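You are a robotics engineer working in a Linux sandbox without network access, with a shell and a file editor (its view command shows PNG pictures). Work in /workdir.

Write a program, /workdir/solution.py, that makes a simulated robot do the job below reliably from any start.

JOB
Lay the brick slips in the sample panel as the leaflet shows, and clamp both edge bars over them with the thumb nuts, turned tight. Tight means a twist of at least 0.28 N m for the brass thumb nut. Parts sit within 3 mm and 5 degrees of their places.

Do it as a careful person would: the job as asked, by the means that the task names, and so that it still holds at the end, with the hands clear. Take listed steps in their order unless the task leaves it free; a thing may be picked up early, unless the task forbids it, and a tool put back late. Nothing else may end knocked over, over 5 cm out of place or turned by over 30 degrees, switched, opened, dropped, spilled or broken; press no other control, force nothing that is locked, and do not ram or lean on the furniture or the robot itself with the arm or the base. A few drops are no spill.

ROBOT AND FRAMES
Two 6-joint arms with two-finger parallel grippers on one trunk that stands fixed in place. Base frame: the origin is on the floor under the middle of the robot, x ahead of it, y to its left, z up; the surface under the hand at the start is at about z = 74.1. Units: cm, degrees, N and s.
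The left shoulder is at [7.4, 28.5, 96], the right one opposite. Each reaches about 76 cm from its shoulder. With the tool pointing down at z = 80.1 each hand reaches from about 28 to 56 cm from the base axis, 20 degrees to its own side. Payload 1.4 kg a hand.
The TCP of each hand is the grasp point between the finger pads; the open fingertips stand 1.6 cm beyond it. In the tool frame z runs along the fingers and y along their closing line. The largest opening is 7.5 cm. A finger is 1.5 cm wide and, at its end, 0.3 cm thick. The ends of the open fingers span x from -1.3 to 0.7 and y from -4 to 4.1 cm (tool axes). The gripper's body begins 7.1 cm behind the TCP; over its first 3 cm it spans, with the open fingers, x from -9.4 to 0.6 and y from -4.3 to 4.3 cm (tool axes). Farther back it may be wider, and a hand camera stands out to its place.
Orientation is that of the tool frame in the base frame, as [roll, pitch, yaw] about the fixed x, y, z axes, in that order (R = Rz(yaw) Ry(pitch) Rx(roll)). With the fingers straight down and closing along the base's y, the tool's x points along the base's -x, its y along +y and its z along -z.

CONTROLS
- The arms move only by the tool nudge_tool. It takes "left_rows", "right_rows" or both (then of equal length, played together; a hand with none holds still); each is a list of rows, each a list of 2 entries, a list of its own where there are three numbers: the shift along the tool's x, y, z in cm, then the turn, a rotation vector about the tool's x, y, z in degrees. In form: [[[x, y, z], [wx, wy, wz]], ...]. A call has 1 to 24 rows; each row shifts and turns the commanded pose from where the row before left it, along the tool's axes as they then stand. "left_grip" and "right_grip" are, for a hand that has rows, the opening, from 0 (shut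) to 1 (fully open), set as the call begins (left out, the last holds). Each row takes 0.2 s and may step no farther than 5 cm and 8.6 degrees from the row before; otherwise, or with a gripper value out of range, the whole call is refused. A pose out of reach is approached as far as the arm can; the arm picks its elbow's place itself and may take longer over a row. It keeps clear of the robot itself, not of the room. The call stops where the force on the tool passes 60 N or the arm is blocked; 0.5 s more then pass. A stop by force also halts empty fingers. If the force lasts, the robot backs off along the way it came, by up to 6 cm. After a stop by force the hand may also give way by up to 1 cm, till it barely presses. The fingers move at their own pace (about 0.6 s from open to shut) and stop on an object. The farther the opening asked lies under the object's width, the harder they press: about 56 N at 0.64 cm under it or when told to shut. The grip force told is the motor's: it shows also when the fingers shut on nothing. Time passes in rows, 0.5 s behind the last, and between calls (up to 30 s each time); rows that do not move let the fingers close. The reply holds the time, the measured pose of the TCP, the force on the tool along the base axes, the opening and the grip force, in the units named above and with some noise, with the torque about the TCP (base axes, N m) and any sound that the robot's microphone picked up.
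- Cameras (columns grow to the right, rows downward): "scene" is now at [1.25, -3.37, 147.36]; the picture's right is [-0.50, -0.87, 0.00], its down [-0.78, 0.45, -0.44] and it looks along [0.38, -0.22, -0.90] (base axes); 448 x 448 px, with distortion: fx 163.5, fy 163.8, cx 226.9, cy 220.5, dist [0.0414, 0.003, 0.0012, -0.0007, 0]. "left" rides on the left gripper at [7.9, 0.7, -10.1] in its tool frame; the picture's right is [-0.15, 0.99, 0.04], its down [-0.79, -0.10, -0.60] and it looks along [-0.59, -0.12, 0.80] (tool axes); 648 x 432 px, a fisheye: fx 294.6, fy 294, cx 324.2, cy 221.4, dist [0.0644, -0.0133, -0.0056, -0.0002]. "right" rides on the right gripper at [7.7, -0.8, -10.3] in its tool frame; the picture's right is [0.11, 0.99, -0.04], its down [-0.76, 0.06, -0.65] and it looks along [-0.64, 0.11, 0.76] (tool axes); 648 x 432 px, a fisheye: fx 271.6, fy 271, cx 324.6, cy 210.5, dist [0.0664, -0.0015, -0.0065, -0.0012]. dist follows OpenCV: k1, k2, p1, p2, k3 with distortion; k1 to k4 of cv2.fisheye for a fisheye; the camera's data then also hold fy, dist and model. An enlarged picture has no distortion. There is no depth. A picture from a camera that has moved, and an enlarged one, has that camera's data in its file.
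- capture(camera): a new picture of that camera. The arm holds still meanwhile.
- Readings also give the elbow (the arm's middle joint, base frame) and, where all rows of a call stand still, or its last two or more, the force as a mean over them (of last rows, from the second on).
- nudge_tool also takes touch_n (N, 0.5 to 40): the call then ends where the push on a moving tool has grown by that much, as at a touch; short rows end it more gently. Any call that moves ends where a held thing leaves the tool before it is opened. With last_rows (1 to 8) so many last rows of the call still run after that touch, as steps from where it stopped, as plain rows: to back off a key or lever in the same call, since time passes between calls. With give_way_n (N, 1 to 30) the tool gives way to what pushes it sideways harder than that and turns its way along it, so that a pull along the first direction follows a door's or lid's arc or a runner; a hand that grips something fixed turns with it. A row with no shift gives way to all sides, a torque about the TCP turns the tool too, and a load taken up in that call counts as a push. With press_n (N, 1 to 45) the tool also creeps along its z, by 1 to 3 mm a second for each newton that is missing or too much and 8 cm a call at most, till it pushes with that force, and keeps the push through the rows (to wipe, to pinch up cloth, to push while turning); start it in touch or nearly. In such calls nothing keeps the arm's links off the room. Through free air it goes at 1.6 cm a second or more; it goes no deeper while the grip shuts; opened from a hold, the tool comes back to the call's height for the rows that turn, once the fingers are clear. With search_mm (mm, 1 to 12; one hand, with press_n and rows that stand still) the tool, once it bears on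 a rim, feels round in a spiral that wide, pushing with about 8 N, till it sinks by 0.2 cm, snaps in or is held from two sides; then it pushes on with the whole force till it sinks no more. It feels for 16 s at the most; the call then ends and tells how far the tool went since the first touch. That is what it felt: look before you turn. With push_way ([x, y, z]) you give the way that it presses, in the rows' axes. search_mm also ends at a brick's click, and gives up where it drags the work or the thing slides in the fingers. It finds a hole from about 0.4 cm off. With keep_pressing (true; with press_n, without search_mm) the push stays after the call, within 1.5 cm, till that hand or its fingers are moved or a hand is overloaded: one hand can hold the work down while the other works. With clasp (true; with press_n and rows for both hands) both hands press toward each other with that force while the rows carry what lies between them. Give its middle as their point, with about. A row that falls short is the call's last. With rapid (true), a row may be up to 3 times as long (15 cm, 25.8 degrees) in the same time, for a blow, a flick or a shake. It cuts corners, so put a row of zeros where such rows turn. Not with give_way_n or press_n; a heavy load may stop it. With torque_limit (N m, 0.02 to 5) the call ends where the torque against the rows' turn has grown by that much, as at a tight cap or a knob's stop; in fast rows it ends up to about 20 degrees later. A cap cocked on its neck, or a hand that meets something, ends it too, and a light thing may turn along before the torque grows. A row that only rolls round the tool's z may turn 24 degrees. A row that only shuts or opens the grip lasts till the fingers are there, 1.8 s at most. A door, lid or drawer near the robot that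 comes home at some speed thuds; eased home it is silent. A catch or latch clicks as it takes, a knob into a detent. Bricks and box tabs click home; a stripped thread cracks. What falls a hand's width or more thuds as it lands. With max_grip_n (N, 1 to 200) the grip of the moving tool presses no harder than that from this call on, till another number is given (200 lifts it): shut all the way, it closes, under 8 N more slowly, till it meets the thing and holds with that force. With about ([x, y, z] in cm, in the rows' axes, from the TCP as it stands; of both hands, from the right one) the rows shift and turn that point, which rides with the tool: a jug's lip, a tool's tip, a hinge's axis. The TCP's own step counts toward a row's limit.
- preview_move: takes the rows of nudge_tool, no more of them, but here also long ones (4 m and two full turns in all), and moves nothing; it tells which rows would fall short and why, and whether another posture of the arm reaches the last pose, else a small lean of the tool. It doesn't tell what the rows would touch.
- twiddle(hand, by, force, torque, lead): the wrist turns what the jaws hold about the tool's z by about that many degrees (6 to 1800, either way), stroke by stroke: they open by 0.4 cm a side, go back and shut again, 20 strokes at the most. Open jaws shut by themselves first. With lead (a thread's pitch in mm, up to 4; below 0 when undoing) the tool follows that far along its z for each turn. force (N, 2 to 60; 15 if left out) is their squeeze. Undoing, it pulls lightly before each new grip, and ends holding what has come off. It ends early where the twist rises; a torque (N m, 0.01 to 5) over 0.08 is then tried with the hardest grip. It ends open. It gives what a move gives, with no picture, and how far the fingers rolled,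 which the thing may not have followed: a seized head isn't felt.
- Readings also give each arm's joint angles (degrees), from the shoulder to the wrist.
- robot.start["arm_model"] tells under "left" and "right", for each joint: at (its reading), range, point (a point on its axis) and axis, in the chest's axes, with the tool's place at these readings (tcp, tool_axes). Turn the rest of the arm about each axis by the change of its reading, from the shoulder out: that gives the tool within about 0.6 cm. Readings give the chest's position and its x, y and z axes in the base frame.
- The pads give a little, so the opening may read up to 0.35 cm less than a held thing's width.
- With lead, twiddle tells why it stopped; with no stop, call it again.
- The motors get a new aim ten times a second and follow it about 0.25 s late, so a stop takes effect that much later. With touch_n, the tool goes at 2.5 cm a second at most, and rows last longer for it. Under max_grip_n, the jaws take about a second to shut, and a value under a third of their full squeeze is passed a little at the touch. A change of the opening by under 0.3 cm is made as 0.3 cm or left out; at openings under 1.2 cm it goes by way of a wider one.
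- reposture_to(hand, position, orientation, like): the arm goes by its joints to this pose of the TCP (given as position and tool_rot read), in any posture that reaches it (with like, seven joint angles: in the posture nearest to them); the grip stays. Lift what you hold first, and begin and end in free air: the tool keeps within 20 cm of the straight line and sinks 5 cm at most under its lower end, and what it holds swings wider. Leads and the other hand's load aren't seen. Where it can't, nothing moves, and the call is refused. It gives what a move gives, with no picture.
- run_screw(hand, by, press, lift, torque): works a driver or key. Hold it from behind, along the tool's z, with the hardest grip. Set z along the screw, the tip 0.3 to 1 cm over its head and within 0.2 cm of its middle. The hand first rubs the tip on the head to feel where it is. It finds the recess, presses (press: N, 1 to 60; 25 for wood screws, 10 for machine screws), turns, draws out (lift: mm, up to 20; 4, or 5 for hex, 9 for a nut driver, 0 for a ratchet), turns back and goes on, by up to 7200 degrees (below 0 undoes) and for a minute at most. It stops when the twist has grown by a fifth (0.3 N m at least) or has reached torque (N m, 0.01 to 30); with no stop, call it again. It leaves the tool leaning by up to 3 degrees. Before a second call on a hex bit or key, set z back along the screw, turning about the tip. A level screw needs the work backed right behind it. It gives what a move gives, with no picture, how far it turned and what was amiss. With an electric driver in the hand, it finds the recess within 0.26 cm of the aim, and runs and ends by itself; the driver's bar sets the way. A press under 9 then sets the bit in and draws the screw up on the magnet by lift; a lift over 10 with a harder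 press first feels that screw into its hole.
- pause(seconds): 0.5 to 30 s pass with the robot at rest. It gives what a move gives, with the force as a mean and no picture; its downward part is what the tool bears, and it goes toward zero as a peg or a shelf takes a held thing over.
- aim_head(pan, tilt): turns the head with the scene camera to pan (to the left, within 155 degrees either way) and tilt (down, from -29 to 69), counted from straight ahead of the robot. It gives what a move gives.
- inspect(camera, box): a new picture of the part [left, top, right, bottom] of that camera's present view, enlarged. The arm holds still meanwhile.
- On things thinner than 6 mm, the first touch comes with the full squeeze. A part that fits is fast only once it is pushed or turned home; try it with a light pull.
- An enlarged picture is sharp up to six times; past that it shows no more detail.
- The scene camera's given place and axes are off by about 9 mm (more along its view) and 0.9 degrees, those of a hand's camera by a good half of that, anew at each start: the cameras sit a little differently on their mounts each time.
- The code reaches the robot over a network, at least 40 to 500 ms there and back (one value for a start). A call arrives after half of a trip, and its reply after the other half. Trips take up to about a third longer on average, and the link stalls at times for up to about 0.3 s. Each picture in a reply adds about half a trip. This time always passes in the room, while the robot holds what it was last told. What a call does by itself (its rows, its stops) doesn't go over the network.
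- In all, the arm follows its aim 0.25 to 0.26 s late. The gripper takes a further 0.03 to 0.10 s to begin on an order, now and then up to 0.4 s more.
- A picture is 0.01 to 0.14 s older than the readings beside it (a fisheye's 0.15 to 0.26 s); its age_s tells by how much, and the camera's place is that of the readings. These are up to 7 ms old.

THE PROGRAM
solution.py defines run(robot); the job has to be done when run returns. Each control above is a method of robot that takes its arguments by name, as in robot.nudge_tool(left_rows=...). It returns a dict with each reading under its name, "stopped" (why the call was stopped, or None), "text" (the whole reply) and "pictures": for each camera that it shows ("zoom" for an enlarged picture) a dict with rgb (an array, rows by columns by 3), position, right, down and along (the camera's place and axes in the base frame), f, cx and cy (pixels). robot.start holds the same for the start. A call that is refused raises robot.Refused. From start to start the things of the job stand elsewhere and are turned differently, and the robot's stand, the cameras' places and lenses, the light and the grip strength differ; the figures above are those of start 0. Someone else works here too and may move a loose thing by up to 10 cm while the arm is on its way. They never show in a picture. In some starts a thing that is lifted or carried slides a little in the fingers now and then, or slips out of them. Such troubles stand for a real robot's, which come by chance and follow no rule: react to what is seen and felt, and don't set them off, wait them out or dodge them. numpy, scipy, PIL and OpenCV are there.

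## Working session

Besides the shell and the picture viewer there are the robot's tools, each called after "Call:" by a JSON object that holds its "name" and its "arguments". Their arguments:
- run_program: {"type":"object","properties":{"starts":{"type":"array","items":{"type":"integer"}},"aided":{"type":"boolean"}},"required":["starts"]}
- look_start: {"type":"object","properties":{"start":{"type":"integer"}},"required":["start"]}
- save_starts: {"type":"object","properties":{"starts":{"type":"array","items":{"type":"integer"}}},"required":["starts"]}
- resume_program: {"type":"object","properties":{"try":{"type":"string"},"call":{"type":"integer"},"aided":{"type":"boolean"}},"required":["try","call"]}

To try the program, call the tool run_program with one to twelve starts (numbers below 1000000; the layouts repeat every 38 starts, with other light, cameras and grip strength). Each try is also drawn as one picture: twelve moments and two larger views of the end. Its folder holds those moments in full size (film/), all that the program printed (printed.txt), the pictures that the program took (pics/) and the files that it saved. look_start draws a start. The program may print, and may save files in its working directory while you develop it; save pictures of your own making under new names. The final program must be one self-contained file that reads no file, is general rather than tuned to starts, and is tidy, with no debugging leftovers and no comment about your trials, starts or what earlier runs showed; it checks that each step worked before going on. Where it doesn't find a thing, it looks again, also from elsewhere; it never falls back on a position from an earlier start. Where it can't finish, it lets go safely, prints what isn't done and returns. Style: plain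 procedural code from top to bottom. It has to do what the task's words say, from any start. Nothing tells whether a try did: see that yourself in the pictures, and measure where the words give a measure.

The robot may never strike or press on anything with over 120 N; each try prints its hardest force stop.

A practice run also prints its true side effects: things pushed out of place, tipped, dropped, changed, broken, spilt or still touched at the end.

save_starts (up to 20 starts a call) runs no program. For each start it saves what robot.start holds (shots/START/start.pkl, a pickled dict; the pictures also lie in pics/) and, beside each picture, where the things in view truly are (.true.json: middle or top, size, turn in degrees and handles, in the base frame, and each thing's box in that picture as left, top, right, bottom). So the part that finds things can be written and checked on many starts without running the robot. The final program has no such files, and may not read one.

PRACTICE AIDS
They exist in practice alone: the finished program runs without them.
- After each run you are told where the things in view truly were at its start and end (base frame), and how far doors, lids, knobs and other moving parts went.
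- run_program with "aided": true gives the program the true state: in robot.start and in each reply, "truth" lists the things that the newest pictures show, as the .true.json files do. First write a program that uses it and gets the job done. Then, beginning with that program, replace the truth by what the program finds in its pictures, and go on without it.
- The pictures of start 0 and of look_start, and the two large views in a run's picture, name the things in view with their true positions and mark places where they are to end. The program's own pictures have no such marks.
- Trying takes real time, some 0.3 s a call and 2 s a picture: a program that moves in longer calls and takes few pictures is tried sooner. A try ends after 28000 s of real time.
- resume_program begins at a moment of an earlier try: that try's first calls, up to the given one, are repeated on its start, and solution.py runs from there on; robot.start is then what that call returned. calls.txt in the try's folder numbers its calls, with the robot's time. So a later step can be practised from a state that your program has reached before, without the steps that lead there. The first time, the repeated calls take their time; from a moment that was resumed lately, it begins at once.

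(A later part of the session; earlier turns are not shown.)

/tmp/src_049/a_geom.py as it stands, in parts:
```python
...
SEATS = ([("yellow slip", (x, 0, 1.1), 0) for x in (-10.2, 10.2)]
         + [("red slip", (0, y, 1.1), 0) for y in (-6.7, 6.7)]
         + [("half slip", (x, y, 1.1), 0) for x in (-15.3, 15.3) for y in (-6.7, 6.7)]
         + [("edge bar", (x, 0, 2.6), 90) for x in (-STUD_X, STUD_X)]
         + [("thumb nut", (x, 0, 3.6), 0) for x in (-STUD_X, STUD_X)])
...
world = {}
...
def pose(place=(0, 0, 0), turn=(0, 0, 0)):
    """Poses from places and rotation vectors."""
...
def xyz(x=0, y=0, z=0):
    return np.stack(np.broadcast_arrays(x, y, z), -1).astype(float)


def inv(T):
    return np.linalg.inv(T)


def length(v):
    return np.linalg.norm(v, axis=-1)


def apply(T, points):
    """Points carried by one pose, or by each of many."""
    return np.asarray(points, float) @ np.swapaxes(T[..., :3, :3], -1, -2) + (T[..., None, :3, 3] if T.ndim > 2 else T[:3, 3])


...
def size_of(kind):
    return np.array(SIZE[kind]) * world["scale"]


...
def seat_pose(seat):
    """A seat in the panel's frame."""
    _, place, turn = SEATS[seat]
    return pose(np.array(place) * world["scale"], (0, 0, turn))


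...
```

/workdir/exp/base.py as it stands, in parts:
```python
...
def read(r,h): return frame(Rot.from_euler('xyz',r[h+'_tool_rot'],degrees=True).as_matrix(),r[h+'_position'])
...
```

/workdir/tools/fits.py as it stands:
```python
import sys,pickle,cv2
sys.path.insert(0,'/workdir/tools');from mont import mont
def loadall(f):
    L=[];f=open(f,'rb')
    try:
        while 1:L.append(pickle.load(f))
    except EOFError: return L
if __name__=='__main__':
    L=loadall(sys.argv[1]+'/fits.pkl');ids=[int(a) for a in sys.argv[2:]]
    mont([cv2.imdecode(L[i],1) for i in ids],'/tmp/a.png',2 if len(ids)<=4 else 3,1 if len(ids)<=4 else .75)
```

Call:
{"name": "run_program", "arguments": {"starts": [1000,1001,1002,1003,1004,1005,1006,1007,1008,1009]}}

```text
start 1000: the program ran to its end; ended at 1553 s after 766 calls; force stops 0; side effects: none; picture: runs/061_start1000/film.png
truly, at the start (base frame, cm): sample panel middle [45.6, -23.0, 77.1], turned -91.0 degrees; yellow brick slip middle [39.8, 6.3, 75.5], turned -1.0 degrees; yellow brick slip middle [35.8, -52.0, 75.5], turned -3.0 degrees; red brick slip middle [41.0, 24.9, 75.5], turned -3.0 degrees; red brick slip middle [34.4, -64.0, 75.5], turned 23.0 degrees; brown half slip middle [63.9, 8.4, 75.5], turned -12.0 degrees; brown half slip middle [38.9, 15.1, 75.5], turned -16.0 degrees; brown half slip middle [57.2, -51.5, 75.5], turned 179.0 degrees; brown half slip middle [61.1, -65.5, 75.5], turned 151.0 degrees; edge bar middle [31.0, -10.1, 75.2], turned -1.0 degrees; edge bar middle [29.9, -34.6, 75.2], turned -1.0 degrees; brass thumb nut middle [66.8, 1.1, 75.5], turned 102.0 degrees; brass thumb nut middle [60.6, -9.5, 75.5], turned -25.0 degrees; fence nut middle [49.6, 38.6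, 75.4], turned -98.0 degrees; fence nut middle [50.3, 44.6, 75.4], turned -48.0 degrees
truly, at the end (base frame, cm): sample panel middle [45.6, -23.0, 77.1], turned -91.0 degrees; yellow brick slip middle [45.8, -12.1, 76.8], turned 89.0 degrees; yellow brick slip middle [45.3, -34.1, 76.8], turned -91.0 degrees; red brick slip middle [52.8, -23.2, 76.8], turned 89.0 degrees; red brick slip middle [38.4, -22.9, 76.8], turned 89.0 degrees; brown half slip middle [53.3, -6.8, 76.8], turned -91.0 degrees; brown half slip middle [38.9, -6.4, 76.8], turned -91.0 degrees; brown half slip middle [52.5, -39.5, 76.8], turned 89.0 degrees; brown half slip middle [38.0, -39.4, 76.8], turned 89.0 degrees; edge bar middle [45.1, -45.8, 78.1], turned -91.0 degrees; edge bar middle [46.1, -0.2, 78.1], turned 89.0 degrees; brass thumb nut middle [46.1, -0.2, 79.5], turned 24.0 degrees; brass thumb nut middle [45.1, -45.8, 79.5], turned 157.0 degrees; cross screwdriver middle [36.3, 57.4, 76.2], turned 86.0 degrees
The panel is laid and both thumb nuts are tight.

start 1001: the program ran to its end; ended at 1450 s after 777 calls; force stops 0; side effects: none; picture: runs/061_start1001/film.png
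truly, at the start (base frame, cm): sample panel middle [37.0, -15.6, 76.0], turned -89.0 degrees; yellow brick slip middle [30.4, -57.3, 74.5], turned -167.0 degrees; yellow brick slip middle [22.0, -29.7, 74.5], turned -89.0 degrees; red brick slip middle [33.2, 15.2, 74.5], turned -178.0 degrees; red brick slip middle [30.9, 23.3, 74.5], turned 179.0 degrees; brown half slip middle [33.6, 33.8, 74.5], turned -66.0 degrees; brown half slip middle [51.4, 30.1, 74.5], turned 95.0 degrees; brown half slip middle [60.7, -40.9, 74.5], turned 7.0 degrees; brown half slip middle [48.5, -56.7, 74.5], turned 157.0 degrees; edge bar middle [21.8, -5.0, 74.2], turned 1.0 degrees; edge bar middle [31.9, -45.1, 74.2], turned 88.0 degrees; brass thumb nut middle [50.0, 11.8, 74.5], turned 2.0 degrees; brass thumb nut middle [57.3, -48.1, 74.5], turned -123.0 degrees; fence nut middle [38.7, 45.7, 74.4], turned -84.0 degrees; leaflet middle [67.3, -10.7, 86.8], turned -80.0 degrees
truly, at the end (base frame, cm): sample panel middle [37.0, -15.6, 76.0], turned -89.0 degrees; yellow brick slip middle [37.3, -26.1, 75.7], turned -89.0 degrees; yellow brick slip middle [36.8, -5.0, 75.7], turned 91.0 degrees; red brick slip middle [30.2, -15.8, 75.7], turned -89.0 degrees; red brick slip middle [43.8, -15.5, 75.7], turned -89.0 degrees; brown half slip middle [29.8, 0.0, 75.7], turned -89.0 degrees; brown half slip middle [43.6, 0.3, 75.7], turned 91.0 degrees; brown half slip middle [44.3, -31.2, 75.7], turned -89.0 degrees; brown half slip middle [30.4, -31.5, 75.7], turned 91.0 degrees; edge bar middle [36.5, 6.2, 77.0], turned 91.0 degrees; edge bar middle [37.4, -37.4, 77.0], turned 91.0 degrees; brass thumb nut middle [36.5, 6.3, 78.3], turned 70.0 degrees; brass thumb nut middle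 [37.5, -37.4, 78.3], turned 90.0 degrees; cross screwdriver middle [23.0, 63.2, 75.3], turned 57.0 degrees; fence nut middle [37.6, 52.9, 74.4], turned -135.0 degrees; fence nut middle [38.7, 45.7, 74.4], turned -84.0 degrees
A step failed: the red slip rests on the rim of its pocket.
The panel is laid and both thumb nuts are tight.

start 1002: the program ran to its end; ended at 1494 s after 817 calls; force stops 0; side effects: none; picture: runs/061_start1002/film.png
truly, at the start (base frame, cm): sample panel middle [42.3, -9.8, 75.6], turned -82.0 degrees; yellow brick slip middle [35.8, 39.4, 74.2], turned -157.0 degrees; yellow brick slip middle [34.4, -42.2, 74.2], turned -1.0 degrees; red brick slip middle [41.4, 22.3, 74.2], turned -15.0 degrees; red brick slip middle [32.6, -60.5, 74.2], turned -78.0 degrees; brown half slip middle [56.7, 21.8, 74.2], turned 90.0 degrees; brown half slip middle [55.7, 37.4, 74.2], turned 94.0 degrees; brown half slip middle [58.4, -44.4, 74.2], turned -19.0 degrees; brown half slip middle [45.3, -53.3, 74.2], turned 123.0 degrees; edge bar middle [25.1, 2.0, 74.0], turned -2.0 degrees; edge bar middle [26.8, -20.3, 74.0], turned 3.0 degrees; brass thumb nut middle [47.6, 36.0, 74.2], turned 89.0 degrees; brass thumb nut middle [58.2, -31.7, 74.2], turned 163.0 degrees; fence nut middle [45.6, 51.9, 74.2], turned -72.0 degrees; handle knob middle [52.4, 51.0, 75.9], turned -52.0 degrees; fence nut middle [43.5, 57.7, 74.2], turned -111.0 degrees
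truly, at the end (base frame, cm): sample panel middle [42.4, -9.7, 75.6], turned -82.0 degrees; yellow brick slip middle [41.0, 0.0, 75.4], turned 98.0 degrees; yellow brick slip middle [43.9, -19.4, 75.4], turned 99.0 degrees; red brick slip middle [48.8, -8.8, 75.4], turned -81.0 degrees; red brick slip middle [36.1, -10.7, 75.4], turned 99.0 degrees; brown half slip middle [46.6, 5.8, 75.4], turned -82.0 degrees; brown half slip middle [33.9, 3.8, 75.4], turned 98.0 degrees; brown half slip middle [51.0, -23.2, 75.4], turned 98.0 degrees; brown half slip middle [38.3, -25.2, 75.4], turned -82.0 degrees; edge bar middle [39.5, 10.4, 76.6], turned 98.0 degrees; edge bar middle [45.4, -29.8, 76.6], turned -82.0 degrees; brass thumb nut middle [39.5, 10.4, 77.8], turned 62.0 degrees; brass thumb nut middle [45.4, -29.8, 77.8], turned 156.0 degrees; cross screwdriver middle [34.0, 68.9, 75.0], turned 27.0 degrees
A step failed: the red slip rests on the rim of its pocket.
A step failed: the red slip rests on the rim of its pocket.
The panel is laid and both thumb nuts are tight.

start 1003: the program ran to its end; ended at 1288 s after 711 calls; force stops 0; side effects: none; picture: runs/061_start1003/film.png
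truly, at the start (base frame, cm): sample panel middle [45.7, -20.7, 75.5], turned 102.0 degrees; yellow brick slip middle [41.0, 8.5, 74.1], turned 11.0 degrees; yellow brick slip middle [43.7, 18.2, 74.1], turned 16.0 degrees; red brick slip middle [39.1, -60.9, 74.1], turned -30.0 degrees; red brick slip middle [44.0, -48.5, 74.1], turned 9.0 degrees; brown half slip middle [54.0, 29.6, 74.1], turned 168.0 degrees; brown half slip middle [32.5, 27.6, 74.1], turned -85.0 degrees; brown half slip middle [72.0, -42.2, 74.1], turned -92.0 degrees; brown half slip middle [62.7, -53.7, 74.1], turned 177.0 degrees; edge bar middle [28.4, -9.9, 73.8], turned 11.0 degrees; edge bar middle [30.5, -32.7, 73.8], turned -2.0 degrees; brass thumb nut middle [63.9, 11.0, 74.1], turned 0.0 degrees; brass thumb nut middle [60.6, -43.9, 74.1], turned -98.0 degrees; fence nut middle [41.8, 42.5, 74.1], turned -56.0 degrees; cross screwdriver middle [24.3, 51.9, 74.9], turned 77.0 degrees; fence nut middle [43.7, 50.2, 74.1], turned -108.0 degrees
truly, at the end (base frame, cm): sample panel middle [45.7, -20.7, 75.5], turned 102.0 degrees; yellow brick slip middle [47.7, -30.3, 75.2], turned -78.0 degrees; yellow brick slip middle [43.6, -10.9, 75.2], turned -78.0 degrees; red brick slip middle [39.3, -22.0, 75.2], turned 102.0 degrees; red brick slip middle [52.1, -19.3, 75.2], turned 102.0 degrees; brown half slip middle [48.9, -4.8, 75.2], turned 102.0 degrees; brown half slip middle [36.2, -7.6, 75.2], turned -78.0 degrees; brown half slip middle [55.2, -33.9, 75.2], turned -78.0 degrees; brown half slip middle [42.4, -36.5, 75.2], turned 102.0 degrees; edge bar middle [41.3, -0.5, 76.5], turned 102.0 degrees; edge bar middle [50.0, -40.7, 76.5], turned 102.0 degrees; brass thumb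 nut middle [41.4, -0.5, 77.7], turned -32.0 degrees; brass thumb nut middle [50.0, -40.8, 77.7], turned 75.0 degrees; cross screwdriver middle [24.3, 51.9, 74.9], turned 77.0 degrees
The panel is laid and both thumb nuts are tight.

start 1004: the program ran to its end; ended at 3368 s after 1232 calls; force stops 0; side effects: none; picture: runs/061_start1004/film.png
truly, at the start (base frame, cm): sample panel middle [36.3, -10.1, 76.2], turned -87.0 degrees; yellow brick slip middle [37.0, 17.5, 74.7], turned -176.0 degrees; yellow brick slip middle [25.7, 34.1, 74.7], turned -124.0 degrees; red brick slip middle [26.6, -46.2, 74.7], turned 89.0 degrees; red brick slip middle [58.8, -49.1, 74.7], turned -175.0 degrees; brown half slip middle [54.0, 21.7, 74.7], turned -114.0 degrees; brown half slip middle [43.9, 36.9, 74.7], turned 52.0 degrees; brown half slip middle [47.6, -37.2, 74.7], turned -173.0 degrees; brown half slip middle [62.9, -29.9, 74.7], turned 84.0 degrees; edge bar middle [19.3, 5.0, 74.5], turned 8.0 degrees; edge bar middle [21.2, -20.2, 74.5], turned 4.0 degrees; brass thumb nut middle [62.9, 32.1, 74.7], turned -5.0 degrees; brass thumb nut middle [40.0, -47.8, 74.7], turned 41.0 degrees; leaflet middle [69.3, 1.2, 86.5], turned -90.0 degrees
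truly, at the end (base frame, cm): sample panel middle [36.3, -10.1, 76.2], turned -87.0 degrees; yellow brick slip middle [35.7, 0.2, 75.9], turned 93.0 degrees; yellow brick slip middle [36.8, -20.4, 75.9], turned 93.0 degrees; red brick slip middle [29.5, -10.4, 75.9], turned -87.0 degrees; red brick slip middle [43.1, -9.8, 75.9], turned -87.0 degrees; brown half slip middle [28.7, 4.9, 75.9], turned -87.0 degrees; brown half slip middle [42.2, 5.7, 75.9], turned -87.0 degrees; brown half slip middle [30.3, -26.0, 75.9], turned -87.0 degrees; brown half slip middle [43.7, -25.2, 75.9], turned -87.0 degrees; edge bar middle [35.2, 11.3, 77.2], turned -87.0 degrees; edge bar middle [37.3, -31.5, 77.2], turned 93.0 degrees; brass thumb nut middle [35.1, 11.3, 78.5], turned -28.0 degrees; brass thumb nut middle [37.4, -31.5, 78.5], turned -119.0 degrees; cross screwdriver middle [28.3, 61.8, 75.5], turned 87.0 degrees; fence nut middle [34.9, 58.3, 74.7], turned -46.0 degrees; fence nut middle [36.0, 51.9, 74.7], turned -59.0 degrees
A step failed: no loose edge bar is in sight.
A step failed: no loose edge bar is in sight.
A step failed: no loose edge bar is in sight.
A step failed: no loose edge bar is in sight.
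The panel is laid and both thumb nuts are tight.

start 1005: the program ran to its end; ended at 1439 s after 847 calls; force stops 0; side effects: none; picture: runs/061_start1005/film.png
truly, at the start (base frame, cm): sample panel middle [38.8, -12.5, 76.1], turned -84.0 degrees; yellow brick slip middle [19.5, 22.6, 74.6], turned 92.0 degrees; yellow brick slip middle [32.8, -44.6, 74.6], turned 3.0 degrees; red brick slip middle [32.7, 26.3, 74.6], turned 105.0 degrees; red brick slip middle [37.8, -54.5, 74.6], turned 9.0 degrees; brown half slip middle [57.2, 19.0, 74.6], turned 96.0 degrees; brown half slip middle [48.2, 30.9, 74.6], turned 152.0 degrees; brown half slip middle [59.4, -39.7, 74.6], turned 108.0 degrees; brown half slip middle [63.9, -52.6, 74.6], turned 173.0 degrees; edge bar middle [20.4, -6.0, 74.3], turned 8.0 degrees; edge bar middle [24.8, -28.5, 74.3], turned 3.0 degrees; brass thumb nut middle [54.2, -0.6, 74.6], turned 93.0 degrees; brass thumb nut middle [62.1, -28.8, 74.6], turned 109.0 degrees; fence nut middle [35.3, 49.5, 74.5], turned -94.0 degrees
truly, at the end (base frame, cm): sample panel middle [38.8, -12.5, 76.1], turned -84.0 degrees; yellow brick slip middle [37.6, -2.0, 75.8], turned 96.0 degrees; yellow brick slip middle [40.0, -23.1, 75.8], turned 96.0 degrees; red brick slip middle [45.7, -11.8, 75.8], turned 96.0 degrees; red brick slip middle [31.9, -13.3, 75.8], turned 96.0 degrees; brown half slip middle [30.2, 2.7, 75.8], turned -84.0 degrees; brown half slip middle [44.1, 4.1, 75.8], turned 96.0 degrees; brown half slip middle [33.4, -29.0, 75.8], turned -84.0 degrees; brown half slip middle [47.4, -27.7, 75.8], turned 96.0 degrees; edge bar middle [36.4, 9.5, 77.1], turned 96.0 degrees; edge bar middle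 [41.1, -34.5, 77.1], turned 97.0 degrees; brass thumb nut middle [41.1, -34.5, 78.4], turned -57.0 degrees; brass thumb nut middle [36.4, 9.5, 78.4], turned 153.0 degrees; cross screwdriver middle [21.9, 58.8, 75.5], turned 124.0 degrees; fence nut middle [35.4, 55.3, 74.5], turned -84.0 degrees; fence nut middle [35.3, 49.5, 74.5], turned -94.0 degrees
A step failed: the edge bar does not go into its place.
A step failed: the thumb nut is not where it was.
The panel is laid and both thumb nuts are tight.

start 1006: the program ran to its end; ended at 1334 s after 703 calls; force stops 0; side effects: none; picture: runs/061_start1006/film.png
truly, at the start (base frame, cm): sample panel middle [41.4, -18.4, 76.8], turned -93.0 degrees; yellow brick slip middle [41.3, 18.5, 75.2], turned 9.0 degrees; yellow brick slip middle [30.6, -52.7, 75.2], turned 7.0 degrees; red brick slip middle [38.8, 31.8, 75.2], turned 158.0 degrees; red brick slip middle [43.4, -61.3, 75.2], turned 173.0 degrees; brown half slip middle [44.9, 10.0, 75.2], turned 172.0 degrees; brown half slip middle [57.0, 29.4, 75.2], turned -16.0 degrees; brown half slip middle [55.0, -49.6, 75.2], turned 18.0 degrees; brown half slip middle [64.3, -57.8, 75.2], turned 171.0 degrees; edge bar middle [25.4, 2.2, 74.9], turned 0.0 degrees; edge bar middle [25.1, -23.7, 74.9], turned -6.0 degrees; brass thumb nut middle [55.8, -21.9, 75.2], turned 169.0 degrees; brass thumb nut middle [57.0, -7.4, 75.2], turned -145.0 degrees; fence nut middle [47.2, 44.6, 75.2], turned -94.0 degrees
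truly, at the end (base frame, cm): sample panel middle [41.4, -18.4, 76.8], turned -93.0 degrees; yellow brick slip middle [41.9, -7.5, 76.5], turned -93.0 degrees; yellow brick slip middle [40.9, -29.3, 76.5], turned 87.0 degrees; red brick slip middle [34.3, -18.1, 76.5], turned 87.0 degrees; red brick slip middle [48.5, -18.7, 76.5], turned -93.0 degrees; brown half slip middle [35.0, -1.9, 76.5], turned 87.0 degrees; brown half slip middle [49.3, -2.6, 76.5], turned -93.0 degrees; brown half slip middle [47.7, -34.9, 76.5], turned -93.0 degrees; brown half slip middle [33.5, -34.3, 76.5], turned 87.0 degrees; edge bar middle [40.3, -40.8, 77.8], turned -93.0 degrees; edge bar middle [42.5, 4.0, 77.8], turned 87.0 degrees; brass thumb nut middle [40.2, -40.8, 79.1], turned -26.0 degrees; brass thumb nut middle [42.5, 4.1, 79.1], turned -121.0 degrees; cross screwdriver middle [34.0, 63.1, 75.9], turned 117.0 degrees
The panel is laid and both thumb nuts are tight.

start 1007: the program ran to its end; ended at 1402 s after 714 calls; force stops 0; side effects: none; picture: runs/061_start1007/film.png
truly, at the start (base frame, cm): sample panel middle [42.9, -19.6, 76.1], turned -85.0 degrees; yellow brick slip middle [34.1, 24.0, 74.7], turned 146.0 degrees; yellow brick slip middle [42.2, -51.6, 74.7], turned 6.0 degrees; red brick slip middle [46.3, 10.5, 74.7], turned 171.0 degrees; red brick slip middle [29.2, -32.7, 74.7], turned -85.0 degrees; brown half slip middle [63.0, 12.4, 74.7], turned -156.0 degrees; brown half slip middle [52.9, 20.3, 74.7], turned 15.0 degrees; brown half slip middle [53.0, -65.0, 74.7], turned -2.0 degrees; brown half slip middle [61.4, -51.4, 74.7], turned 41.0 degrees; edge bar middle [28.0, -10.8, 74.5], turned 1.0 degrees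; edge bar middle [45.2, -57.8, 74.5], turned 93.0 degrees; brass thumb nut middle [61.3, -22.8, 74.7], turned -118.0 degrees; brass thumb nut middle [64.0, -17.0, 74.7], turned 111.0 degrees; leaflet middle [80.1, -18.1, 88.3], turned -84.0 degrees
truly, at the end (base frame, cm): sample panel middle [43.4, -19.6, 76.1], turned -84.0 degrees; yellow brick slip middle [42.3, -10.0, 75.8], turned 96.0 degrees; yellow brick slip middle [44.4, -29.2, 75.8], turned -84.0 degrees; red brick slip middle [49.7, -18.9, 75.8], turned -84.0 degrees; red brick slip middle [37.1, -20.3, 75.8], turned 96.0 degrees; brown half slip middle [48.2, -4.5, 75.8], turned 97.0 degrees; brown half slip middle [35.5, -5.8, 75.8], turned -84.0 degrees; brown half slip middle [38.7, -34.6, 75.8], turned -84.0 degrees; brown half slip middle [51.4, -33.4, 75.8], turned -84.0 degrees; edge bar middle [45.6, -39.6, 77.0], turned -83.0 degrees; edge bar middle [41.2, 0.4, 77.0], turned 96.0 degrees; brass thumb nut middle [45.6, -39.6, 78.2], turned 161.0 degrees; brass thumb nut middle [41.3, 0.4, 78.2], turned 177.0 degrees; cross screwdriver middle [25.5, 56.5, 75.4], turned 65.0 degrees
A step failed: the half slip is not in the fingers.
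The panel is laid and both thumb nuts are tight.

start 1008: the program ran to its end; ended at 1370 s after 757 calls; force stops 0; side effects: none; picture: runs/061_start1008/film.png
truly, at the start (base frame, cm): sample panel middle [37.4, -19.4, 77.0], turned -87.0 degrees; yellow brick slip middle [35.2, 27.0, 75.6], turned -78.0 degrees; yellow brick slip middle [39.5, -48.6, 75.6], turned 4.0 degrees; red brick slip middle [28.9, 10.6, 75.6], turned 3.0 degrees; red brick slip middle [55.1, -33.8, 75.6], turned 88.0 degrees; brown half slip middle [63.3, 9.4, 75.6], turned -115.0 degrees; brown half slip middle [24.0, 22.0, 75.6], turned 117.0 degrees; brown half slip middle [54.6, -50.8, 75.6], turned 98.0 degrees; brown half slip middle [56.7, -61.1, 75.6], turned -89.0 degrees; edge bar middle [21.9, -8.9, 75.4], turned 4.0 degrees; edge bar middle [21.3, -35.2, 75.4], turned -7.0 degrees; brass thumb nut middle [53.5, -14.2, 75.6], turned 39.0 degrees; brass thumb nut middle [53.7, -8.7, 75.6], turned -8.0 degrees; fence nut middle [36.3, 43.7, 75.7], turned -49.0 degrees; leaflet middle [70.8, -23.2, 88.3], turned -93.0 degrees
truly, at the end (base frame, cm): sample panel middle [37.4, -19.5, 77.0], turned -87.0 degrees; yellow brick slip middle [36.9, -10.1, 76.7], turned -87.0 degrees; yellow brick slip middle [37.9, -28.8, 76.7], turned -87.0 degrees; red brick slip middle [31.1, -19.8, 76.7], turned 93.0 degrees; red brick slip middle [43.6, -19.1, 76.7], turned -87.0 degrees; brown half slip middle [42.9, -4.9, 76.7], turned 93.0 degrees; brown half slip middle [30.5, -5.7, 76.7], turned 93.0 degrees; brown half slip middle [31.9, -34.0, 76.7], turned 93.0 degrees; brown half slip middle [44.4, -33.2, 76.7], turned 93.0 degrees; edge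 bar middle [36.3, 0.2, 77.9], turned 93.0 degrees; edge bar middle [38.4, -39.1, 77.9], turned 93.0 degrees; brass thumb nut middle [38.4, -39.1, 79.1], turned -105.0 degrees; brass thumb nut middle [36.3, 0.2, 79.1], turned 163.0 degrees; cross screwdriver middle [20.4, 50.9, 76.4], turned 91.0 degrees; fence nut middle [35.9, 49.3, 75.7], turned -128.0 degrees; fence nut middle [36.3, 43.7, 75.7], turned -49.0 degrees
The panel is laid and both thumb nuts are tight.

start 1009: the program ran to its end; ended at 1556 s after 798 calls; force stops 0; side effects: none; picture: runs/061_start1009/film.png
truly, at the start (base frame, cm): sample panel middle [42.9, -5.7, 77.0], turned -92.0 degrees; yellow brick slip middle [33.0, 39.9, 75.5], turned 126.0 degrees; yellow brick slip middle [39.5, -54.8, 75.5], turned 74.0 degrees; red brick slip middle [41.6, 24.4, 75.5], turned -15.0 degrees; red brick slip middle [57.6, -38.6, 75.5], turned -180.0 degrees; brown half slip middle [64.2, 24.2, 75.5], turned -79.0 degrees; brown half slip middle [65.9, 33.8, 75.5], turned 10.0 degrees; brown half slip middle [35.5, -36.6, 75.5], turned 7.0 degrees; brown half slip middle [54.2, -48.6, 75.5], turned 50.0 degrees; edge bar middle [27.6, 7.9, 75.3], turned 1.0 degrees; edge bar middle [26.9, -17.6, 75.3], turned -3.0 degrees; brass thumb nut middle [56.6, 7.8, 75.5], turned -160.0 degrees; brass thumb nut middle [32.9, -30.7, 75.5], turned 38.0 degrees; fence nut middle [48.6, 55.9, 75.5], turned -125.0 degrees
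truly, at the end (base frame, cm): sample panel middle [42.9, -5.7, 77.0], turned -92.0 degrees; yellow brick slip middle [43.2, 4.4, 76.7], turned 88.0 degrees; yellow brick slip middle [42.6, -15.8, 76.7], turned -92.0 degrees; red brick slip middle [36.3, -5.5, 76.7], turned -92.0 degrees; red brick slip middle [49.7, -5.9, 76.7], turned -91.0 degrees; brown half slip middle [50.1, 9.4, 76.7], turned 88.0 degrees; brown half slip middle [36.7, 9.9, 76.7], turned -92.0 degrees; brown half slip middle [49.2, -21.2, 76.7], turned 88.0 degrees; brown half slip middle [35.8, -20.7, 76.7], turned -92.0 degrees; edge bar middle [43.6, 15.5, 78.0], turned 88.0 degrees; edge bar middle [42.4, -26.8, 78.0], turned -92.0 degrees; brass thumb nut middle [43.5, 15.5, 79.2], turned -115.0 degrees; brass thumb nut middle [42.4, -26.9, 79.2], turned 72.0 degrees; cross screwdriver middle [33.2, 73.1, 76.3], turned 104.0 degrees
A step failed: the thumb nut is not in the fingers.
A step failed: the thumb nut is not in the fingers.
The panel is laid and both thumb nuts are tight.
```

```bash
cd /workdir && ls runs/061_start1001; tail -22 runs/061_start1001/calls.txt | cut -c1-260; cat tools/final.py
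```

```text
calls.txt
film
film.png
pics
printed.txt
solution.py
756 1403.5 s nudge_tool
757 1407.2 s nudge_tool
758 1409.1 s nudge_tool
759 1414.6 s nudge_tool
760 1416.7 s nudge_tool
761 1420.4 s nudge_tool
762 1422.3 s nudge_tool
763 1427.4 s nudge_tool
764 1429.5 s nudge_tool
765 1432.9 s nudge_tool
766 1434.8 s nudge_tool
767 1435.7 s nudge_tool
768 1436.8 s nudge_tool
769 1437.7 s nudge_tool
770 1439.4 s nudge_tool
771 1441.3 s nudge_tool
772 1446.8 s nudge_tool
773 1448.5 s nudge_tool
774 1448.7 s inspect
775 1449.1 s inspect
776 1449.4 s inspect
777 1449.7 s inspect
exec(open('/workdir/tools/srch.py').read())
from fits import loadall
for run in sorted(sum([glob.glob('/workdir/runs/%s*'%a) for a in sys.argv[1:]],[])):
    L=loadall(run+'/scene.pkl');tr={}
    for e in L[-4:]:
        for t in e['truth'] or []:
            if 'centre' in t: tr[t['name'],tuple(np.round(t['centre']))]=t
    pan=[t for t in tr.values() if t['name']=='sample panel'][0];P=tpose(pan)
    bars=[t['centre'] for t in tr.values() if t['name']=='brass thumb nut'];world['scale']=pan['size'][0]/45.2
    if len(bars)==2:
        d=np.subtract(*bars);P=pose(P[:3,3],(0,0,np.degrees(np.arctan2(d[1],d[0]))))
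    out=[]
    for s,(k,_,_) in enumerate(SEATS):
        c=[np.r_[apply(inv(P@seat_pose(s)),t['centre'])-xyz(z=size_of(k)[2]/2),t['tilt']] for t in tr.values() if NAMES.get(t['name'])==k]
        out.append(min(c,key=lambda v:length(v[:3])) if c else np.full(4,99))
    out=np.array(out);print(run.split('/')[-1],'mm',(10*length(out[:,:3])).round(1),'tilt',out[:,3].max())
```

View /workdir/runs/061_start1004/film.png

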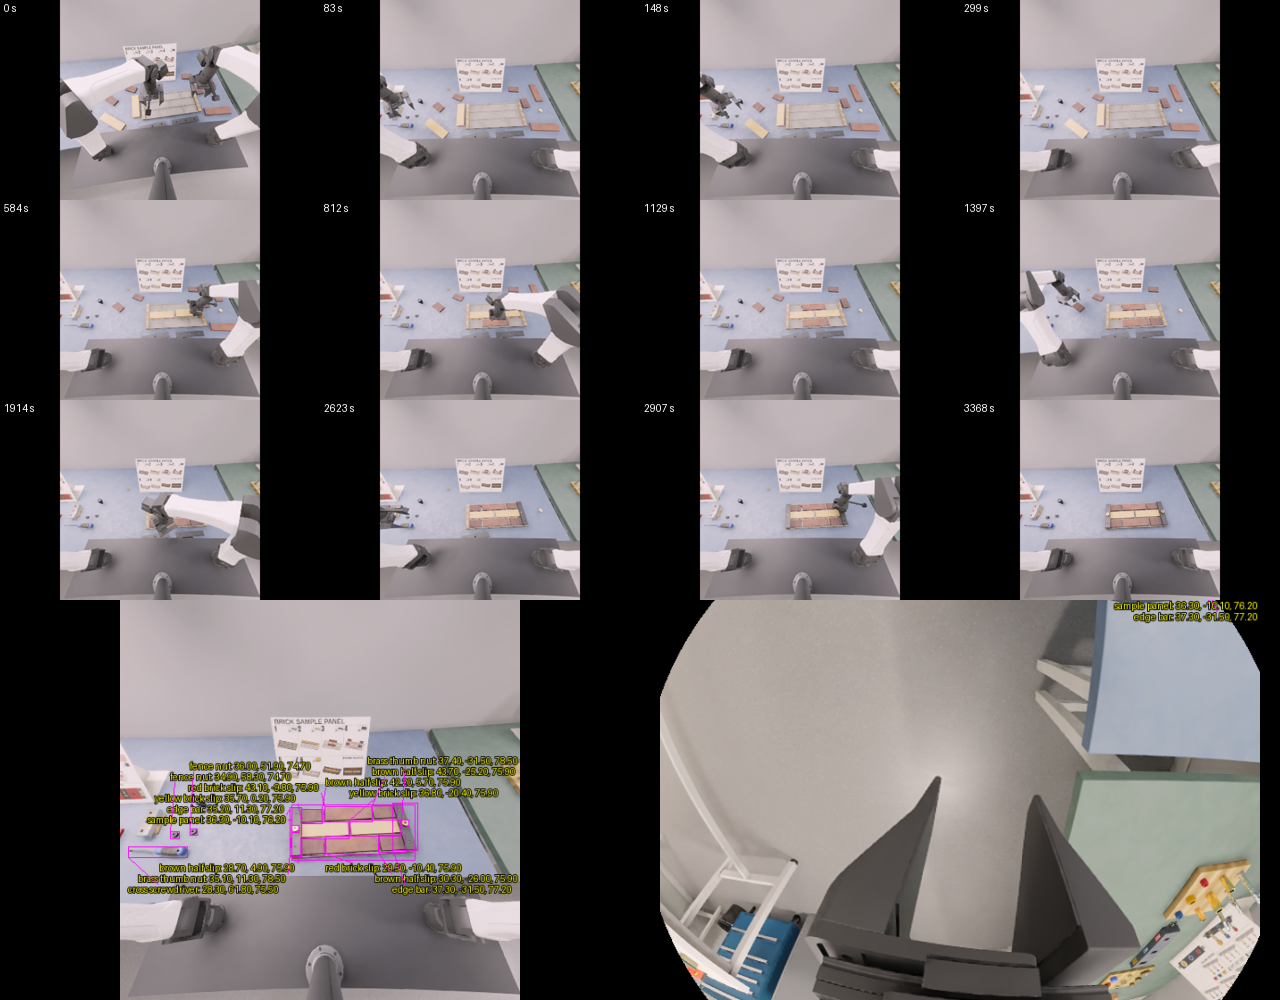

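```bash
cd /workdir && mkdir -p ends && cat > ends/061.txt <<'E'
1000 45.6,-23.0,77.1,-91 45.8,-12.1,76.8,89 45.3,-34.1,76.8,-91 52.8,-23.2,76.8,89 38.4,-22.9,76.8,89 53.3,-6.8,76.8,-91 38.9,-6.4,76.8,-91 52.5,-39.5,76.8,89 38.0,-39.4,76.8,89 45.1,-45.8,78.1,-91 46.1,-0.2,78.1,89 46.1,-0.2,79.5,24 45.1,-45.8,79.5,157
1001 37.0,-15.6,76.0,-89 37.3,-26.1,75.7,-89 36.8,-5.0,75.7,91 30.2,-15.8,75.7,-89 43.8,-15.5,75.7,-89 29.8,0.0,75.7,-89 43.6,0.3,75.7,91 44.3,-31.2,75.7,-89 30.4,-31.5,75.7,91 36.5,6.2,77.0,91 37.4,-37.4,77.0,91 36.5,6.3,78.3,70 37.5,-37.4,78.3,90
1002 42.4,-9.7,75.6,-82 41.0,0.0,75.4,98 43.9,-19.4,75.4,99 48.8,-8.8,75.4,-81 36.1,-10.7,75.4,99 46.6,5.8,75.4,-82 33.9,3.8,75.4,98 51.0,-23.2,75.4,98 38.3,-25.2,75.4,-82 39.5,10.4,76.6,98 45.4,-29.8,76.6,-82 39.5,10.4,77.8,62 45.4,-29.8,77.8,156
1003 45.7,-20.7,75.5,102 47.7,-30.3,75.2,-78 43.6,-10.9,75.2,-78 39.3,-22.0,75.2,102 52.1,-19.3,75.2,102 48.9,-4.8,75.2,102 36.2,-7.6,75.2,-78 55.2,-33.9,75.2,-78 42.4,-36.5,75.2,102 41.3,-0.5,76.5,102 50.0,-40.7,76.5,102 41.4,-0.5,77.7,-32 50.0,-40.8,77.7,75
1004 36.3,-10.1,76.2,-87 35.7,0.2,75.9,93 36.8,-20.4,75.9,93 29.5,-10.4,75.9,-87 43.1,-9.8,75.9,-87 28.7,4.9,75.9,-87 42.2,5.7,75.9,-87 30.3,-26.0,75.9,-87 43.7,-25.2,75.9,-87 35.2,11.3,77.2,-87 37.3,-31.5,77.2,93 35.1,11.3,78.5,-28 37.4,-31.5,78.5,-119
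1005 38.8,-12.5,76.1,-84 37.6,-2.0,75.8,96 40.0,-23.1,75.8,96 45.7,-11.8,75.8,96 31.9,-13.3,75.8,96 30.2,2.7,75.8,-84 44.1,4.1,75.8,96 33.4,-29.0,75.8,-84 47.4,-27.7,75.8,96 36.4,9.5,77.1,96 41.1,-34.5,77.1,97 41.1,-34.5,78.4,-57 36.4,9.5,78.4,153
1006 41.4,-18.4,76.8,-93 41.9,-7.5,76.5,-93 40.9,-29.3,76.5,87 34.3,-18.1,76.5,87 48.5,-18.7,76.5,-93 35.0,-1.9,76.5,87 49.3,-2.6,76.5,-93 47.7,-34.9,76.5,-93 33.5,-34.3,76.5,87 40.3,-40.8,77.8,-93 42.5,4.0,77.8,87 40.2,-40.8,79.1,-26 42.5,4.1,79.1,-121
1007 43.4,-19.6,76.1,-84 42.3,-10.0,75.8,96 44.4,-29.2,75.8,-84 49.7,-18.9,75.8,-84 37.1,-20.3,75.8,96 48.2,-4.5,75.8,97 35.5,-5.8,75.8,-84 38.7,-34.6,75.8,-84 51.4,-33.4,75.8,-84 45.6,-39.6,77.0,-83 41.2,0.4,77.0,96 45.6,-39.6,78.2,161 41.3,0.4,78.2,177
1008 37.4,-19.5,77.0,-87 36.9,-10.1,76.7,-87 37.9,-28.8,76.7,-87 31.1,-19.8,76.7,93 43.6,-19.1,76.7,-87 42.9,-4.9,76.7,93 30.5,-5.7,76.7,93 31.9,-34.0,76.7,93 44.4,-33.2,76.7,93 36.3,0.2,77.9,93 38.4,-39.1,77.9,93 38.4,-39.1,79.1,-105 36.3,0.2,79.1,163
1009 42.9,-5.7,77.0,-92 43.2,4.4,76.7,88 42.6,-15.8,76.7,-92 36.3,-5.5,76.7,-92 49.7,-5.9,76.7,-91 50.1,9.4,76.7,88 36.7,9.9,76.7,-92 49.2,-21.2,76.7,88 35.8,-20.7,76.7,-92 43.6,15.5,78.0,88 42.4,-26.8,78.0,-92 43.5,15.5,79.2,-115 42.4,-26.9,79.2,72
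E
cat > tools/ends.py <<'E'
import sys,json,glob
exec(open('/workdir/src/a_geom.py').read())
for l in open('/workdir/ends/%s.txt'%sys.argv[1]):
    s,*r=l.split(); r=np.array([eval(x) for x in r],float); s=int(s)
    size=[t['size'] for f in glob.glob(f'/workdir/shots/{s%38}/pics/*.true.json') for t in json.load(open(f))['things'] if t['name']=='sample panel'][0]
    world['scale']=k=size[0]/45.2
    d=r[11]-r[12]; yaw=np.degrees(np.arctan2(d[1],d[0]))
    P=pose(r[0,:3]-(0,0,size[2]/2),(0,0,yaw)); out=[];ang=[]
    idx={'yellow slip':r[1:3],'red slip':r[3:5],'half slip':r[5:9],'edge bar':r[9:11],'thumb nut':r[11:13]}
    for i,(kind,_,turn) in enumerate(SEATS):
        e=length(apply(inv(P@seat_pose(i)),idx[kind][:,:3])-xyz(z=size_of(kind)[2]/2)); j=e.argmin(); out.append(10*e[j])
        if kind!='thumb nut': ang.append(abs((idx[kind][j,3]-yaw+90)%180-90))
    print(s,'mm',np.round(out,1),'max',round(max(out),1),'deg',round(max(ang),1))
E
python3 tools/ends.py 061
```

```text
1000 mm [1.4 1.1 0.7 0.8 1.6 1.  1.8 1.7 0.4 0.4 0.7 0.7] max 1.8 deg 0.3
1001 mm [0.7 1.  1.3 1.2 0.6 0.8 0.8 0.8 1.2 0.7 0.8 0.8] max 1.3 deg 0.3
1002 mm [1.5 1.3 1.4 1.5 1.9 1.9 1.5 1.5 1.4 1.4 1.4 1.4] max 1.9 deg 0.7
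1003 mm [1.2 1.3 0.8 0.9 0.7 1.1 0.8 1.  2.  1.8 1.3 1.4] max 2.0 deg 0.0
1004 mm [0.6 0.6 0.8 0.8 2.  1.1 0.5 0.9 1.6 0.8 1.1 1.1] max 2.0 deg 0.1
1005 mm [1.3 1.  1.1 1.  1.  0.8 2.  1.  0.8 0.8 0.8 0.8] max 2.0 deg 0.9
1006 mm [1.5 1.5 1.1 1.1 1.7 1.  1.2 1.1 0.9 0.9 0.9 0.7] max 1.7 deg 0.1
1007 mm [0.8 0.6 0.5 0.5 1.  0.7 1.1 1.7 0.9 0.9 1.  1.1] max 1.7 deg 0.9
1008 mm [0.5 1.5 1.1 0.8 0.8 1.2 0.7 1.4 1.2 0.9 1.5 1.3] max 1.5 deg 0.1
1009 mm [1.1 1.1 1.2 1.1 0.6 1.3 1.2 1.7 1.5 1.8 0.7 0.7] max 1.8 deg 0.5
```

```bash
cd /workdir && ls runs/061_start1004/pics | grep png | sed -n 28,75p | tr '\n' ' '; cat tools/mont.py; cat dev/hooks.py | cut -c1-220
```

```text
066_right.png 069_right.png 076_left.png 078_left.png 087_zoom.png 088_zoom.png 090_zoom.png 091_zoom.png 095_right.png 098_right.png 1001_right.png 1004_right.png 1009_left.png 1011_left.png 1016_right.png 1021_left.png 1024_zoom.png 1025_zoom.png 1026_zoom.png 1027_zoom.png 102_right.png 1030_right.png 1032_right.png 1040_left.png 1047_left.png 1049_left.png 1056_left.png 1058_left.png 1065_left.png 1067_left.png 1069_left.png 1073_left.png 1075_left.png 1078_left.png 1085_left.png 1088_left.png 108_left.png 1091_zoom.png 1092_zoom.png 1093_zoom.png 1094_zoom.png 1097_right.png 1099_right.png 1103_right.png 1105_right.png 1108_right.png 113_right.png 115_right.png import sys,cv2,numpy as np
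def mont(files,out,cols=3,scale=1.0,label=True):
    ims=[cv2.imread(f) if isinstance(f,str) else f for f in files]
    ims=[cv2.resize(i,None,fx=scale,fy=scale,interpolation=cv2.INTER_CUBIC if scale>1 else cv2.INTER_AREA) for i in ims]
    H=max(i.shape[0] for i in ims);W=max(i.shape[1] for i in ims)
    rows=(len(ims)+cols-1)//cols
    M=np.zeros((rows*H,cols*W,3),np.uint8)
    for k,i in enumerate(ims):
        M[k//cols*H:k//cols*H+i.shape[0],k%cols*W:k%cols*W+i.shape[1]]=i
        if label and isinstance(files[k],str): cv2.putText(M,files[k].split('/')[-1][:-4],(k%cols*W+3,k//cols*H+12),0,0.45,(0,0,255),1)
    cv2.imwrite(out,M)
if __name__=='__main__':
    mont(sys.argv[4:],sys.argv[1],int(sys.argv[2]),float(sys.argv[3]))

# ======== development hooks (never part of the final file)
import pickle, sys, time, os
np.set_printoptions(suppress=True, precision=2, linewidth=170)
_LOG = open('out.txt', 'w'); _FITS = []; _N = [0]; _LAST = {}
def log(*a):
    print('[%d t%.0f]' % (_N[0], _LAST.get('t', 0)), *a, file=_LOG); _LOG.flush()
class Spy:
    def __init__(s, r): s.r = r; s.start = r.start; s.Refused = r.Refused
    def __getattr__(s, n):
        def f(**k):
            rep = getattr(s.r, n)(**k); _N[0] += 1
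            for key in ('t', 'truth'):
                if key in rep: _LAST[key] = rep[key]
            if 't' in rep: _LAST['rep'] = rep
            if rep.get('stopped'): log('STOP', n, rep['stopped'])
            for key in rep:
                if 'sound' in key or 'heard' in key or 'reach' in key: log('SOUND', key, rep[key])
            if n == 'inspect' and k['camera'] == 'scene':
                p = dict(rep['pictures']['zoom']); p['rgb'] = cv2.imencode('.png', p['rgb'])[1]
                pickle.dump(dict(n=_N[0], box=k['box'], pic=p, truth=rep.get('truth')), open('scene.pkl', 'ab'))
            return rep
        return f
def overlay(picture, T, model, text='', guess=None):
    im = picture['rgb'][..., ::-1].copy(); im[picture['usable'] == 0] //= 2
    for TT, col in ((guess, (255, 80, 0)), (T, (0, 200, 0))):
        if TT is None: continue
        E = model(apply(inv(TT), picture['camera'][:3, 3]))
        for p in project(picture, apply(TT, E[:, :3])):
            if np.abs(p).max() < 2000: cv2.circle(im, (int(p[0] * 16), int(p[1] * 16)), 12 if TT is T else 6, col, -1, cv2.LINE_AA, 4)
    cv2.putText(im, text, (100, im.shape[0] - 10), 0, .6, (0, 255, 255), 2)
    return im
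_fit = fit
def fit(picture, guess, model, spread, pivot=(0, 0, 0), tint=None):
    T, s = _fit(picture, guess, model, spread, pivot, tint)
    who = sys._getframe(1).f_code.co_name; loc = sys._getframe(1).f_locals
    if picture.get('model') == 'fisheye':
        meta = {k: v for k, v in picture.items() if k not in ('rgb', 'channels', 'usable')}
        pickle.dump(dict(i=len(_FITS), who=who, up=sys._getframe(2).f_code.co_name, meta=meta, key=picture['rgb'][100:300:20, 200:400:20].tobytes(), usable=cv2.imencode('.png', picture['usable'])[1],
                         guess=guess, spread=spread, pivot=pivot, T=T, s=s, kind=loc.get('kind'), loose=loc.get('loose'), scale=world['scale'], seated=dict(world['seated'])), open('cases.pkl', 'ab'))
    if picture.get('model') == 'fisheye':
        d = gap(pose(pivot), inv(guess) @ T @ pose(pivot))
        log('   fit#%d' % len(_FITS), who, '%.2f' % s, d)
        _FITS.append(0)
        pickle.dump(cv2.imencode('.jpg', overlay(picture, T, model, '#%d %s %.2f' % (len(_FITS) - 1, who, s)), [1, 85])[1], open('fits.pkl', 'ab'))
    return T, s
NAMES = {'yellow brick slip': 'yellow slip', 'red brick slip': 'red slip', 'brown half slip': 'half slip', 'edge bar': 'edge bar', 'brass thumb nut': 'thumb nut'}
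def tpose(t): return pose(t['centre'][:2] + [t['foot_top_z'][0]], (0, 0, t['yaw'] + (90 if t['name'] == 'edge bar' else 0)))
def true_world(tr):
    tr = list({(t['name'], tuple(t['centre'])): t for t in tr if 'centre' in t}.values())
    pan = [t for t in tr if t['name'] == 'sample panel'][0]
    _LAST['pan'] = pan; world['panel'] = tpose(pan); world['table height'] = world['panel'][2, 3]; world.setdefault('scale', pan['size'][0] / 45.2); world.setdefault('seated', {})
    world['parts'] = [dict(kind=NAMES[t['name']], pose=tpose(t)) for t in tr if t['name'] in NAMES and t['foot_top_z'][0] < table_height() + .5]
    H = np.zeros(MAP_SHAPE); P = np.concatenate([map_points(), H[..., None]], -1)
    for t in tr:
        if t['name'] not in NAMES and t is not pan:
            q = np.abs(apply(inv(tpose(t)), P)); s = np.array(t['size']); ins = (q[..., 0] < s[0] / 2) & (q[..., 1] < s[1] / 2)
            H = np.maximum(H, ins * s[2] * ((1 - q[..., 1] / (s[1] / 2)) if 'leaflet' in t['name'] else 1))
    world['clutter'] = H; world['table'] = P[..., 0] > 17
def true_off(kind, t):
    for x in _LAST.get('truth') or []:
        if x['name'] == 'sample panel': _LAST['pan'] = x
    c = [x for x in _LAST.get('truth') or [] if NAMES.get(x['name']) == kind]
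    if not c or 'pan' not in _LAST: return None
    return min([np.r_[apply(inv(tpose(_LAST['pan'])), x['centre']) - t[:3, 3] - (0, 0, size_of(kind)[2] / 2), x['tilt']] for x in c], key=lambda v: length(v[:3]))
def _wrap(name, after):
    f = globals()[name]
    def g(*a, **k):
        n = _N[0]
        try: r = f(*a, **k)
        except Trouble as e: log('TROUBLE in', name, e); raise
        after(r, _N[0] - n, *a, **k); return r
    globals()[name] = g
_wrap('settle', lambda r, n, robot, h, goal, *a, **k: n and log('  settle', r, n, gap(hand_pose(h), goal)))
_wrap('move', lambda r, n, robot, h, goal, **k: log('  move', gap(hand_pose(h), goal), 'lead', gap(arms[h]['read'], arms[h]['aim'])[:3], _LAST['rep'][h + '_force']))
_wrap('line_up', lambda r, n, robot, h, p, t, *a: log('  lined', n, gap(t, inv(r) @ hand_pose(h) @ arms[h]['load']['pose']), 'true', true_off(arms[h]['load']['kind'], t)))
_wrap('pick_up', lambda r, n, robot, h, part, grip: log('PICKED', h, part['kind'], n, 'vs plan', gap(np.eye(4), grip @ arms[h]['load']['pose']), 'open', arms[h]['opening'], size_of(part['kind'])[1]))
_wrap('seat_load', lambda r, n, robot, h, seat, t: log('SEATED', h, seat, n, gap(t, world['seated'][seat]) if seat in world['seated'] else None, 'true', true_off(SEATS[seat][0], t)))
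_wrap('swing', lambda r, n, robot, h, nut, turns, op, **k: log('  swing', r, n, '%.0f' % turns[-1], gap(round_nut(h, nut, turns[-1]), hand_pose(h)), 'Tz', arms[h]['twist'], arms[h]['opening'], _LAST['rep'][h + '_force'])
_wrap('start_nut', lambda r, n, robot, h, seat, turns: log('STARTED', h, seat, n, turns[0], turns[-1], 'true', true_off('thumb nut', seat_pose(seat))))
_wrap('screw_on', lambda r, n, robot, h, seat: log('SCREWED', h, seat, n))
_wrap('slide', lambda r, n, robot, h, part, press, shift: log('SLID', h, part['kind'], n, shift, part['pose'][:2, 3]))
_wrap('set_down', lambda r, n, robot, h, spot: log('SETDOWN', h, n, spot[:2, 3]))
_wrap('travel', lambda r, n, robot, h, goal, *a: log('  travel', h, n, goal[:3, 3], arms[h]['joints'].round()))
_wrap('solve_errors', lambda r, n, h: log('CALIBRATED', h, '%.3f' % world['scale'], arms[h]['errors'].round(1)))
_wrap('sight_seated', lambda r, n, robot, h, kind, p, t, d: r[2] and log('PERCHED', gap(t, r[1]), 'true', true_off(kind, t)))
_adv = advance
def advance(robot, kind):
    pickle.dump((_N[0], {k: v for k, v in world.items() if k not in ('heights', 'heights with margin', 'room', 'views', 'backdrop')}, {h: {k: v for k, v in a.items() if k != 'sights'} for h, a in arms.items()}), gzip.ope
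    log('ADVANCE', kind)
    return _adv(robot, kind)
import gzip

def _parts(): return [(p['kind'][0], p['pose'][:2, 3].round(1).tolist(), *(['perched'] if p.get('perched') else [])) for p in world['parts']]
_wrap('survey', lambda r, n, robot: log('SURVEY', sorted(world['seated']), world['panel'][:3, 3], _parts(), 'MISSING' * any(map(is_missing, KINDS))))
_wrap('search', lambda r, n, robot, place: log('SEARCH', place, n, _parts()))
_wrap('gauge', lambda r, n, robot: log('GAUGED', '%.3f' % world['scale'], table_height()))
_wrap('return_to', lambda r, n, robot, part, seat: log('RETURNED', seat))
_wrap('seat_one', lambda r, n, robot, kind: None)
_wrap('tighten', lambda r, n, robot, h, nut, turns, running: log('TIGHTEN', r, n, running, arms[h]['twist']))
_wrap('draw', lambda r, n, robot, h, *a: log('  DRAWN', r))
def true_nuts(): return [(np.round(x['centre'], 1).tolist(), round(x['tilt'])) for x in _LAST.get('truth') or [] if x['name'] == 'brass thumb nut']
_sp = sight_part; _fp = fit_part
def sight_part(robot, h, part, *a):
    global fit, fit_part
    if part['kind'] != 'thumb nut': return _sp(robot, h, part, *a)
    got = []
    def rec(picture, *b):
        r = _fp(picture, *b); got.append((r[1], r[0], picture)); return r
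    keep, fit, fit_part, guess = fit, _fit, rec, part['pose']
    try: _sp(robot, h, part, *a)
    finally:
        fit, fit_part = keep, _fp
        s, T, picture = max(got, key=lambda g: g[0])
        log('NUTSEEN', tipping(T), ground_under(T)[:3, 3] - (0, 0, table_height()), turn_of(ground_under(T))[2].round(), '#%d' % len(_FITS), ' '.join('%.2f' % max([g[0] for g in got if tipping(g[1]) == k] + [0]) for k in
        meta = {k: v for k, v in picture.items() if k not in ('rgb', 'channels', 'usable')}
        pickle.dump(dict(i=len(_FITS), meta=meta, rgb=cv2.imencode('.png', picture['rgb'])[1], usable=cv2.imencode('.png', picture['usable'])[1], guess=guess, T=T, s=s, scale=world['scale']), open('nutcases.pkl', 'ab'))
        _FITS.append(0)
        pickle.dump(cv2.imencode('.jpg', overlay(picture, T, nut_edges, '#%d nut %d %.2f' % (len(_FITS) - 1, tipping(T), s)), [1, 85])[1], open('fits.pkl', 'ab'))
```

```bash
cd /workdir/runs/061_start1004/pics && python3 /workdir/tools/mont.py /tmp/a.png 3 0.8 088_zoom.png 090_zoom.png 095_right.png 098_right.png 102_right.png 108_left.png; ls | grep png | sort -n | awk -F_ '$1>60 && $1<260' | tr '\n' ' ' | sed 's/.png//g'
```

```text
061_right 064_right 066_right 069_right 076_left 078_left 087_zoom 088_zoom 090_zoom 091_zoom 095_right 098_right 102_right 108_left 113_right 115_right 122_left 124_left 130_right 136_left 139_left 141_left 145_left 147_left 151_left 154_left 159_left 171_left 175_zoom 176_zoom 177_zoom 178_zoom 181_right 184_right 187_right 193_left 197_right 200_right 205_left 208_left 213_right 219_left 221_left 223_left 229_left 232_left 243_right 245_right 251_right 256_right 259_right 
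```

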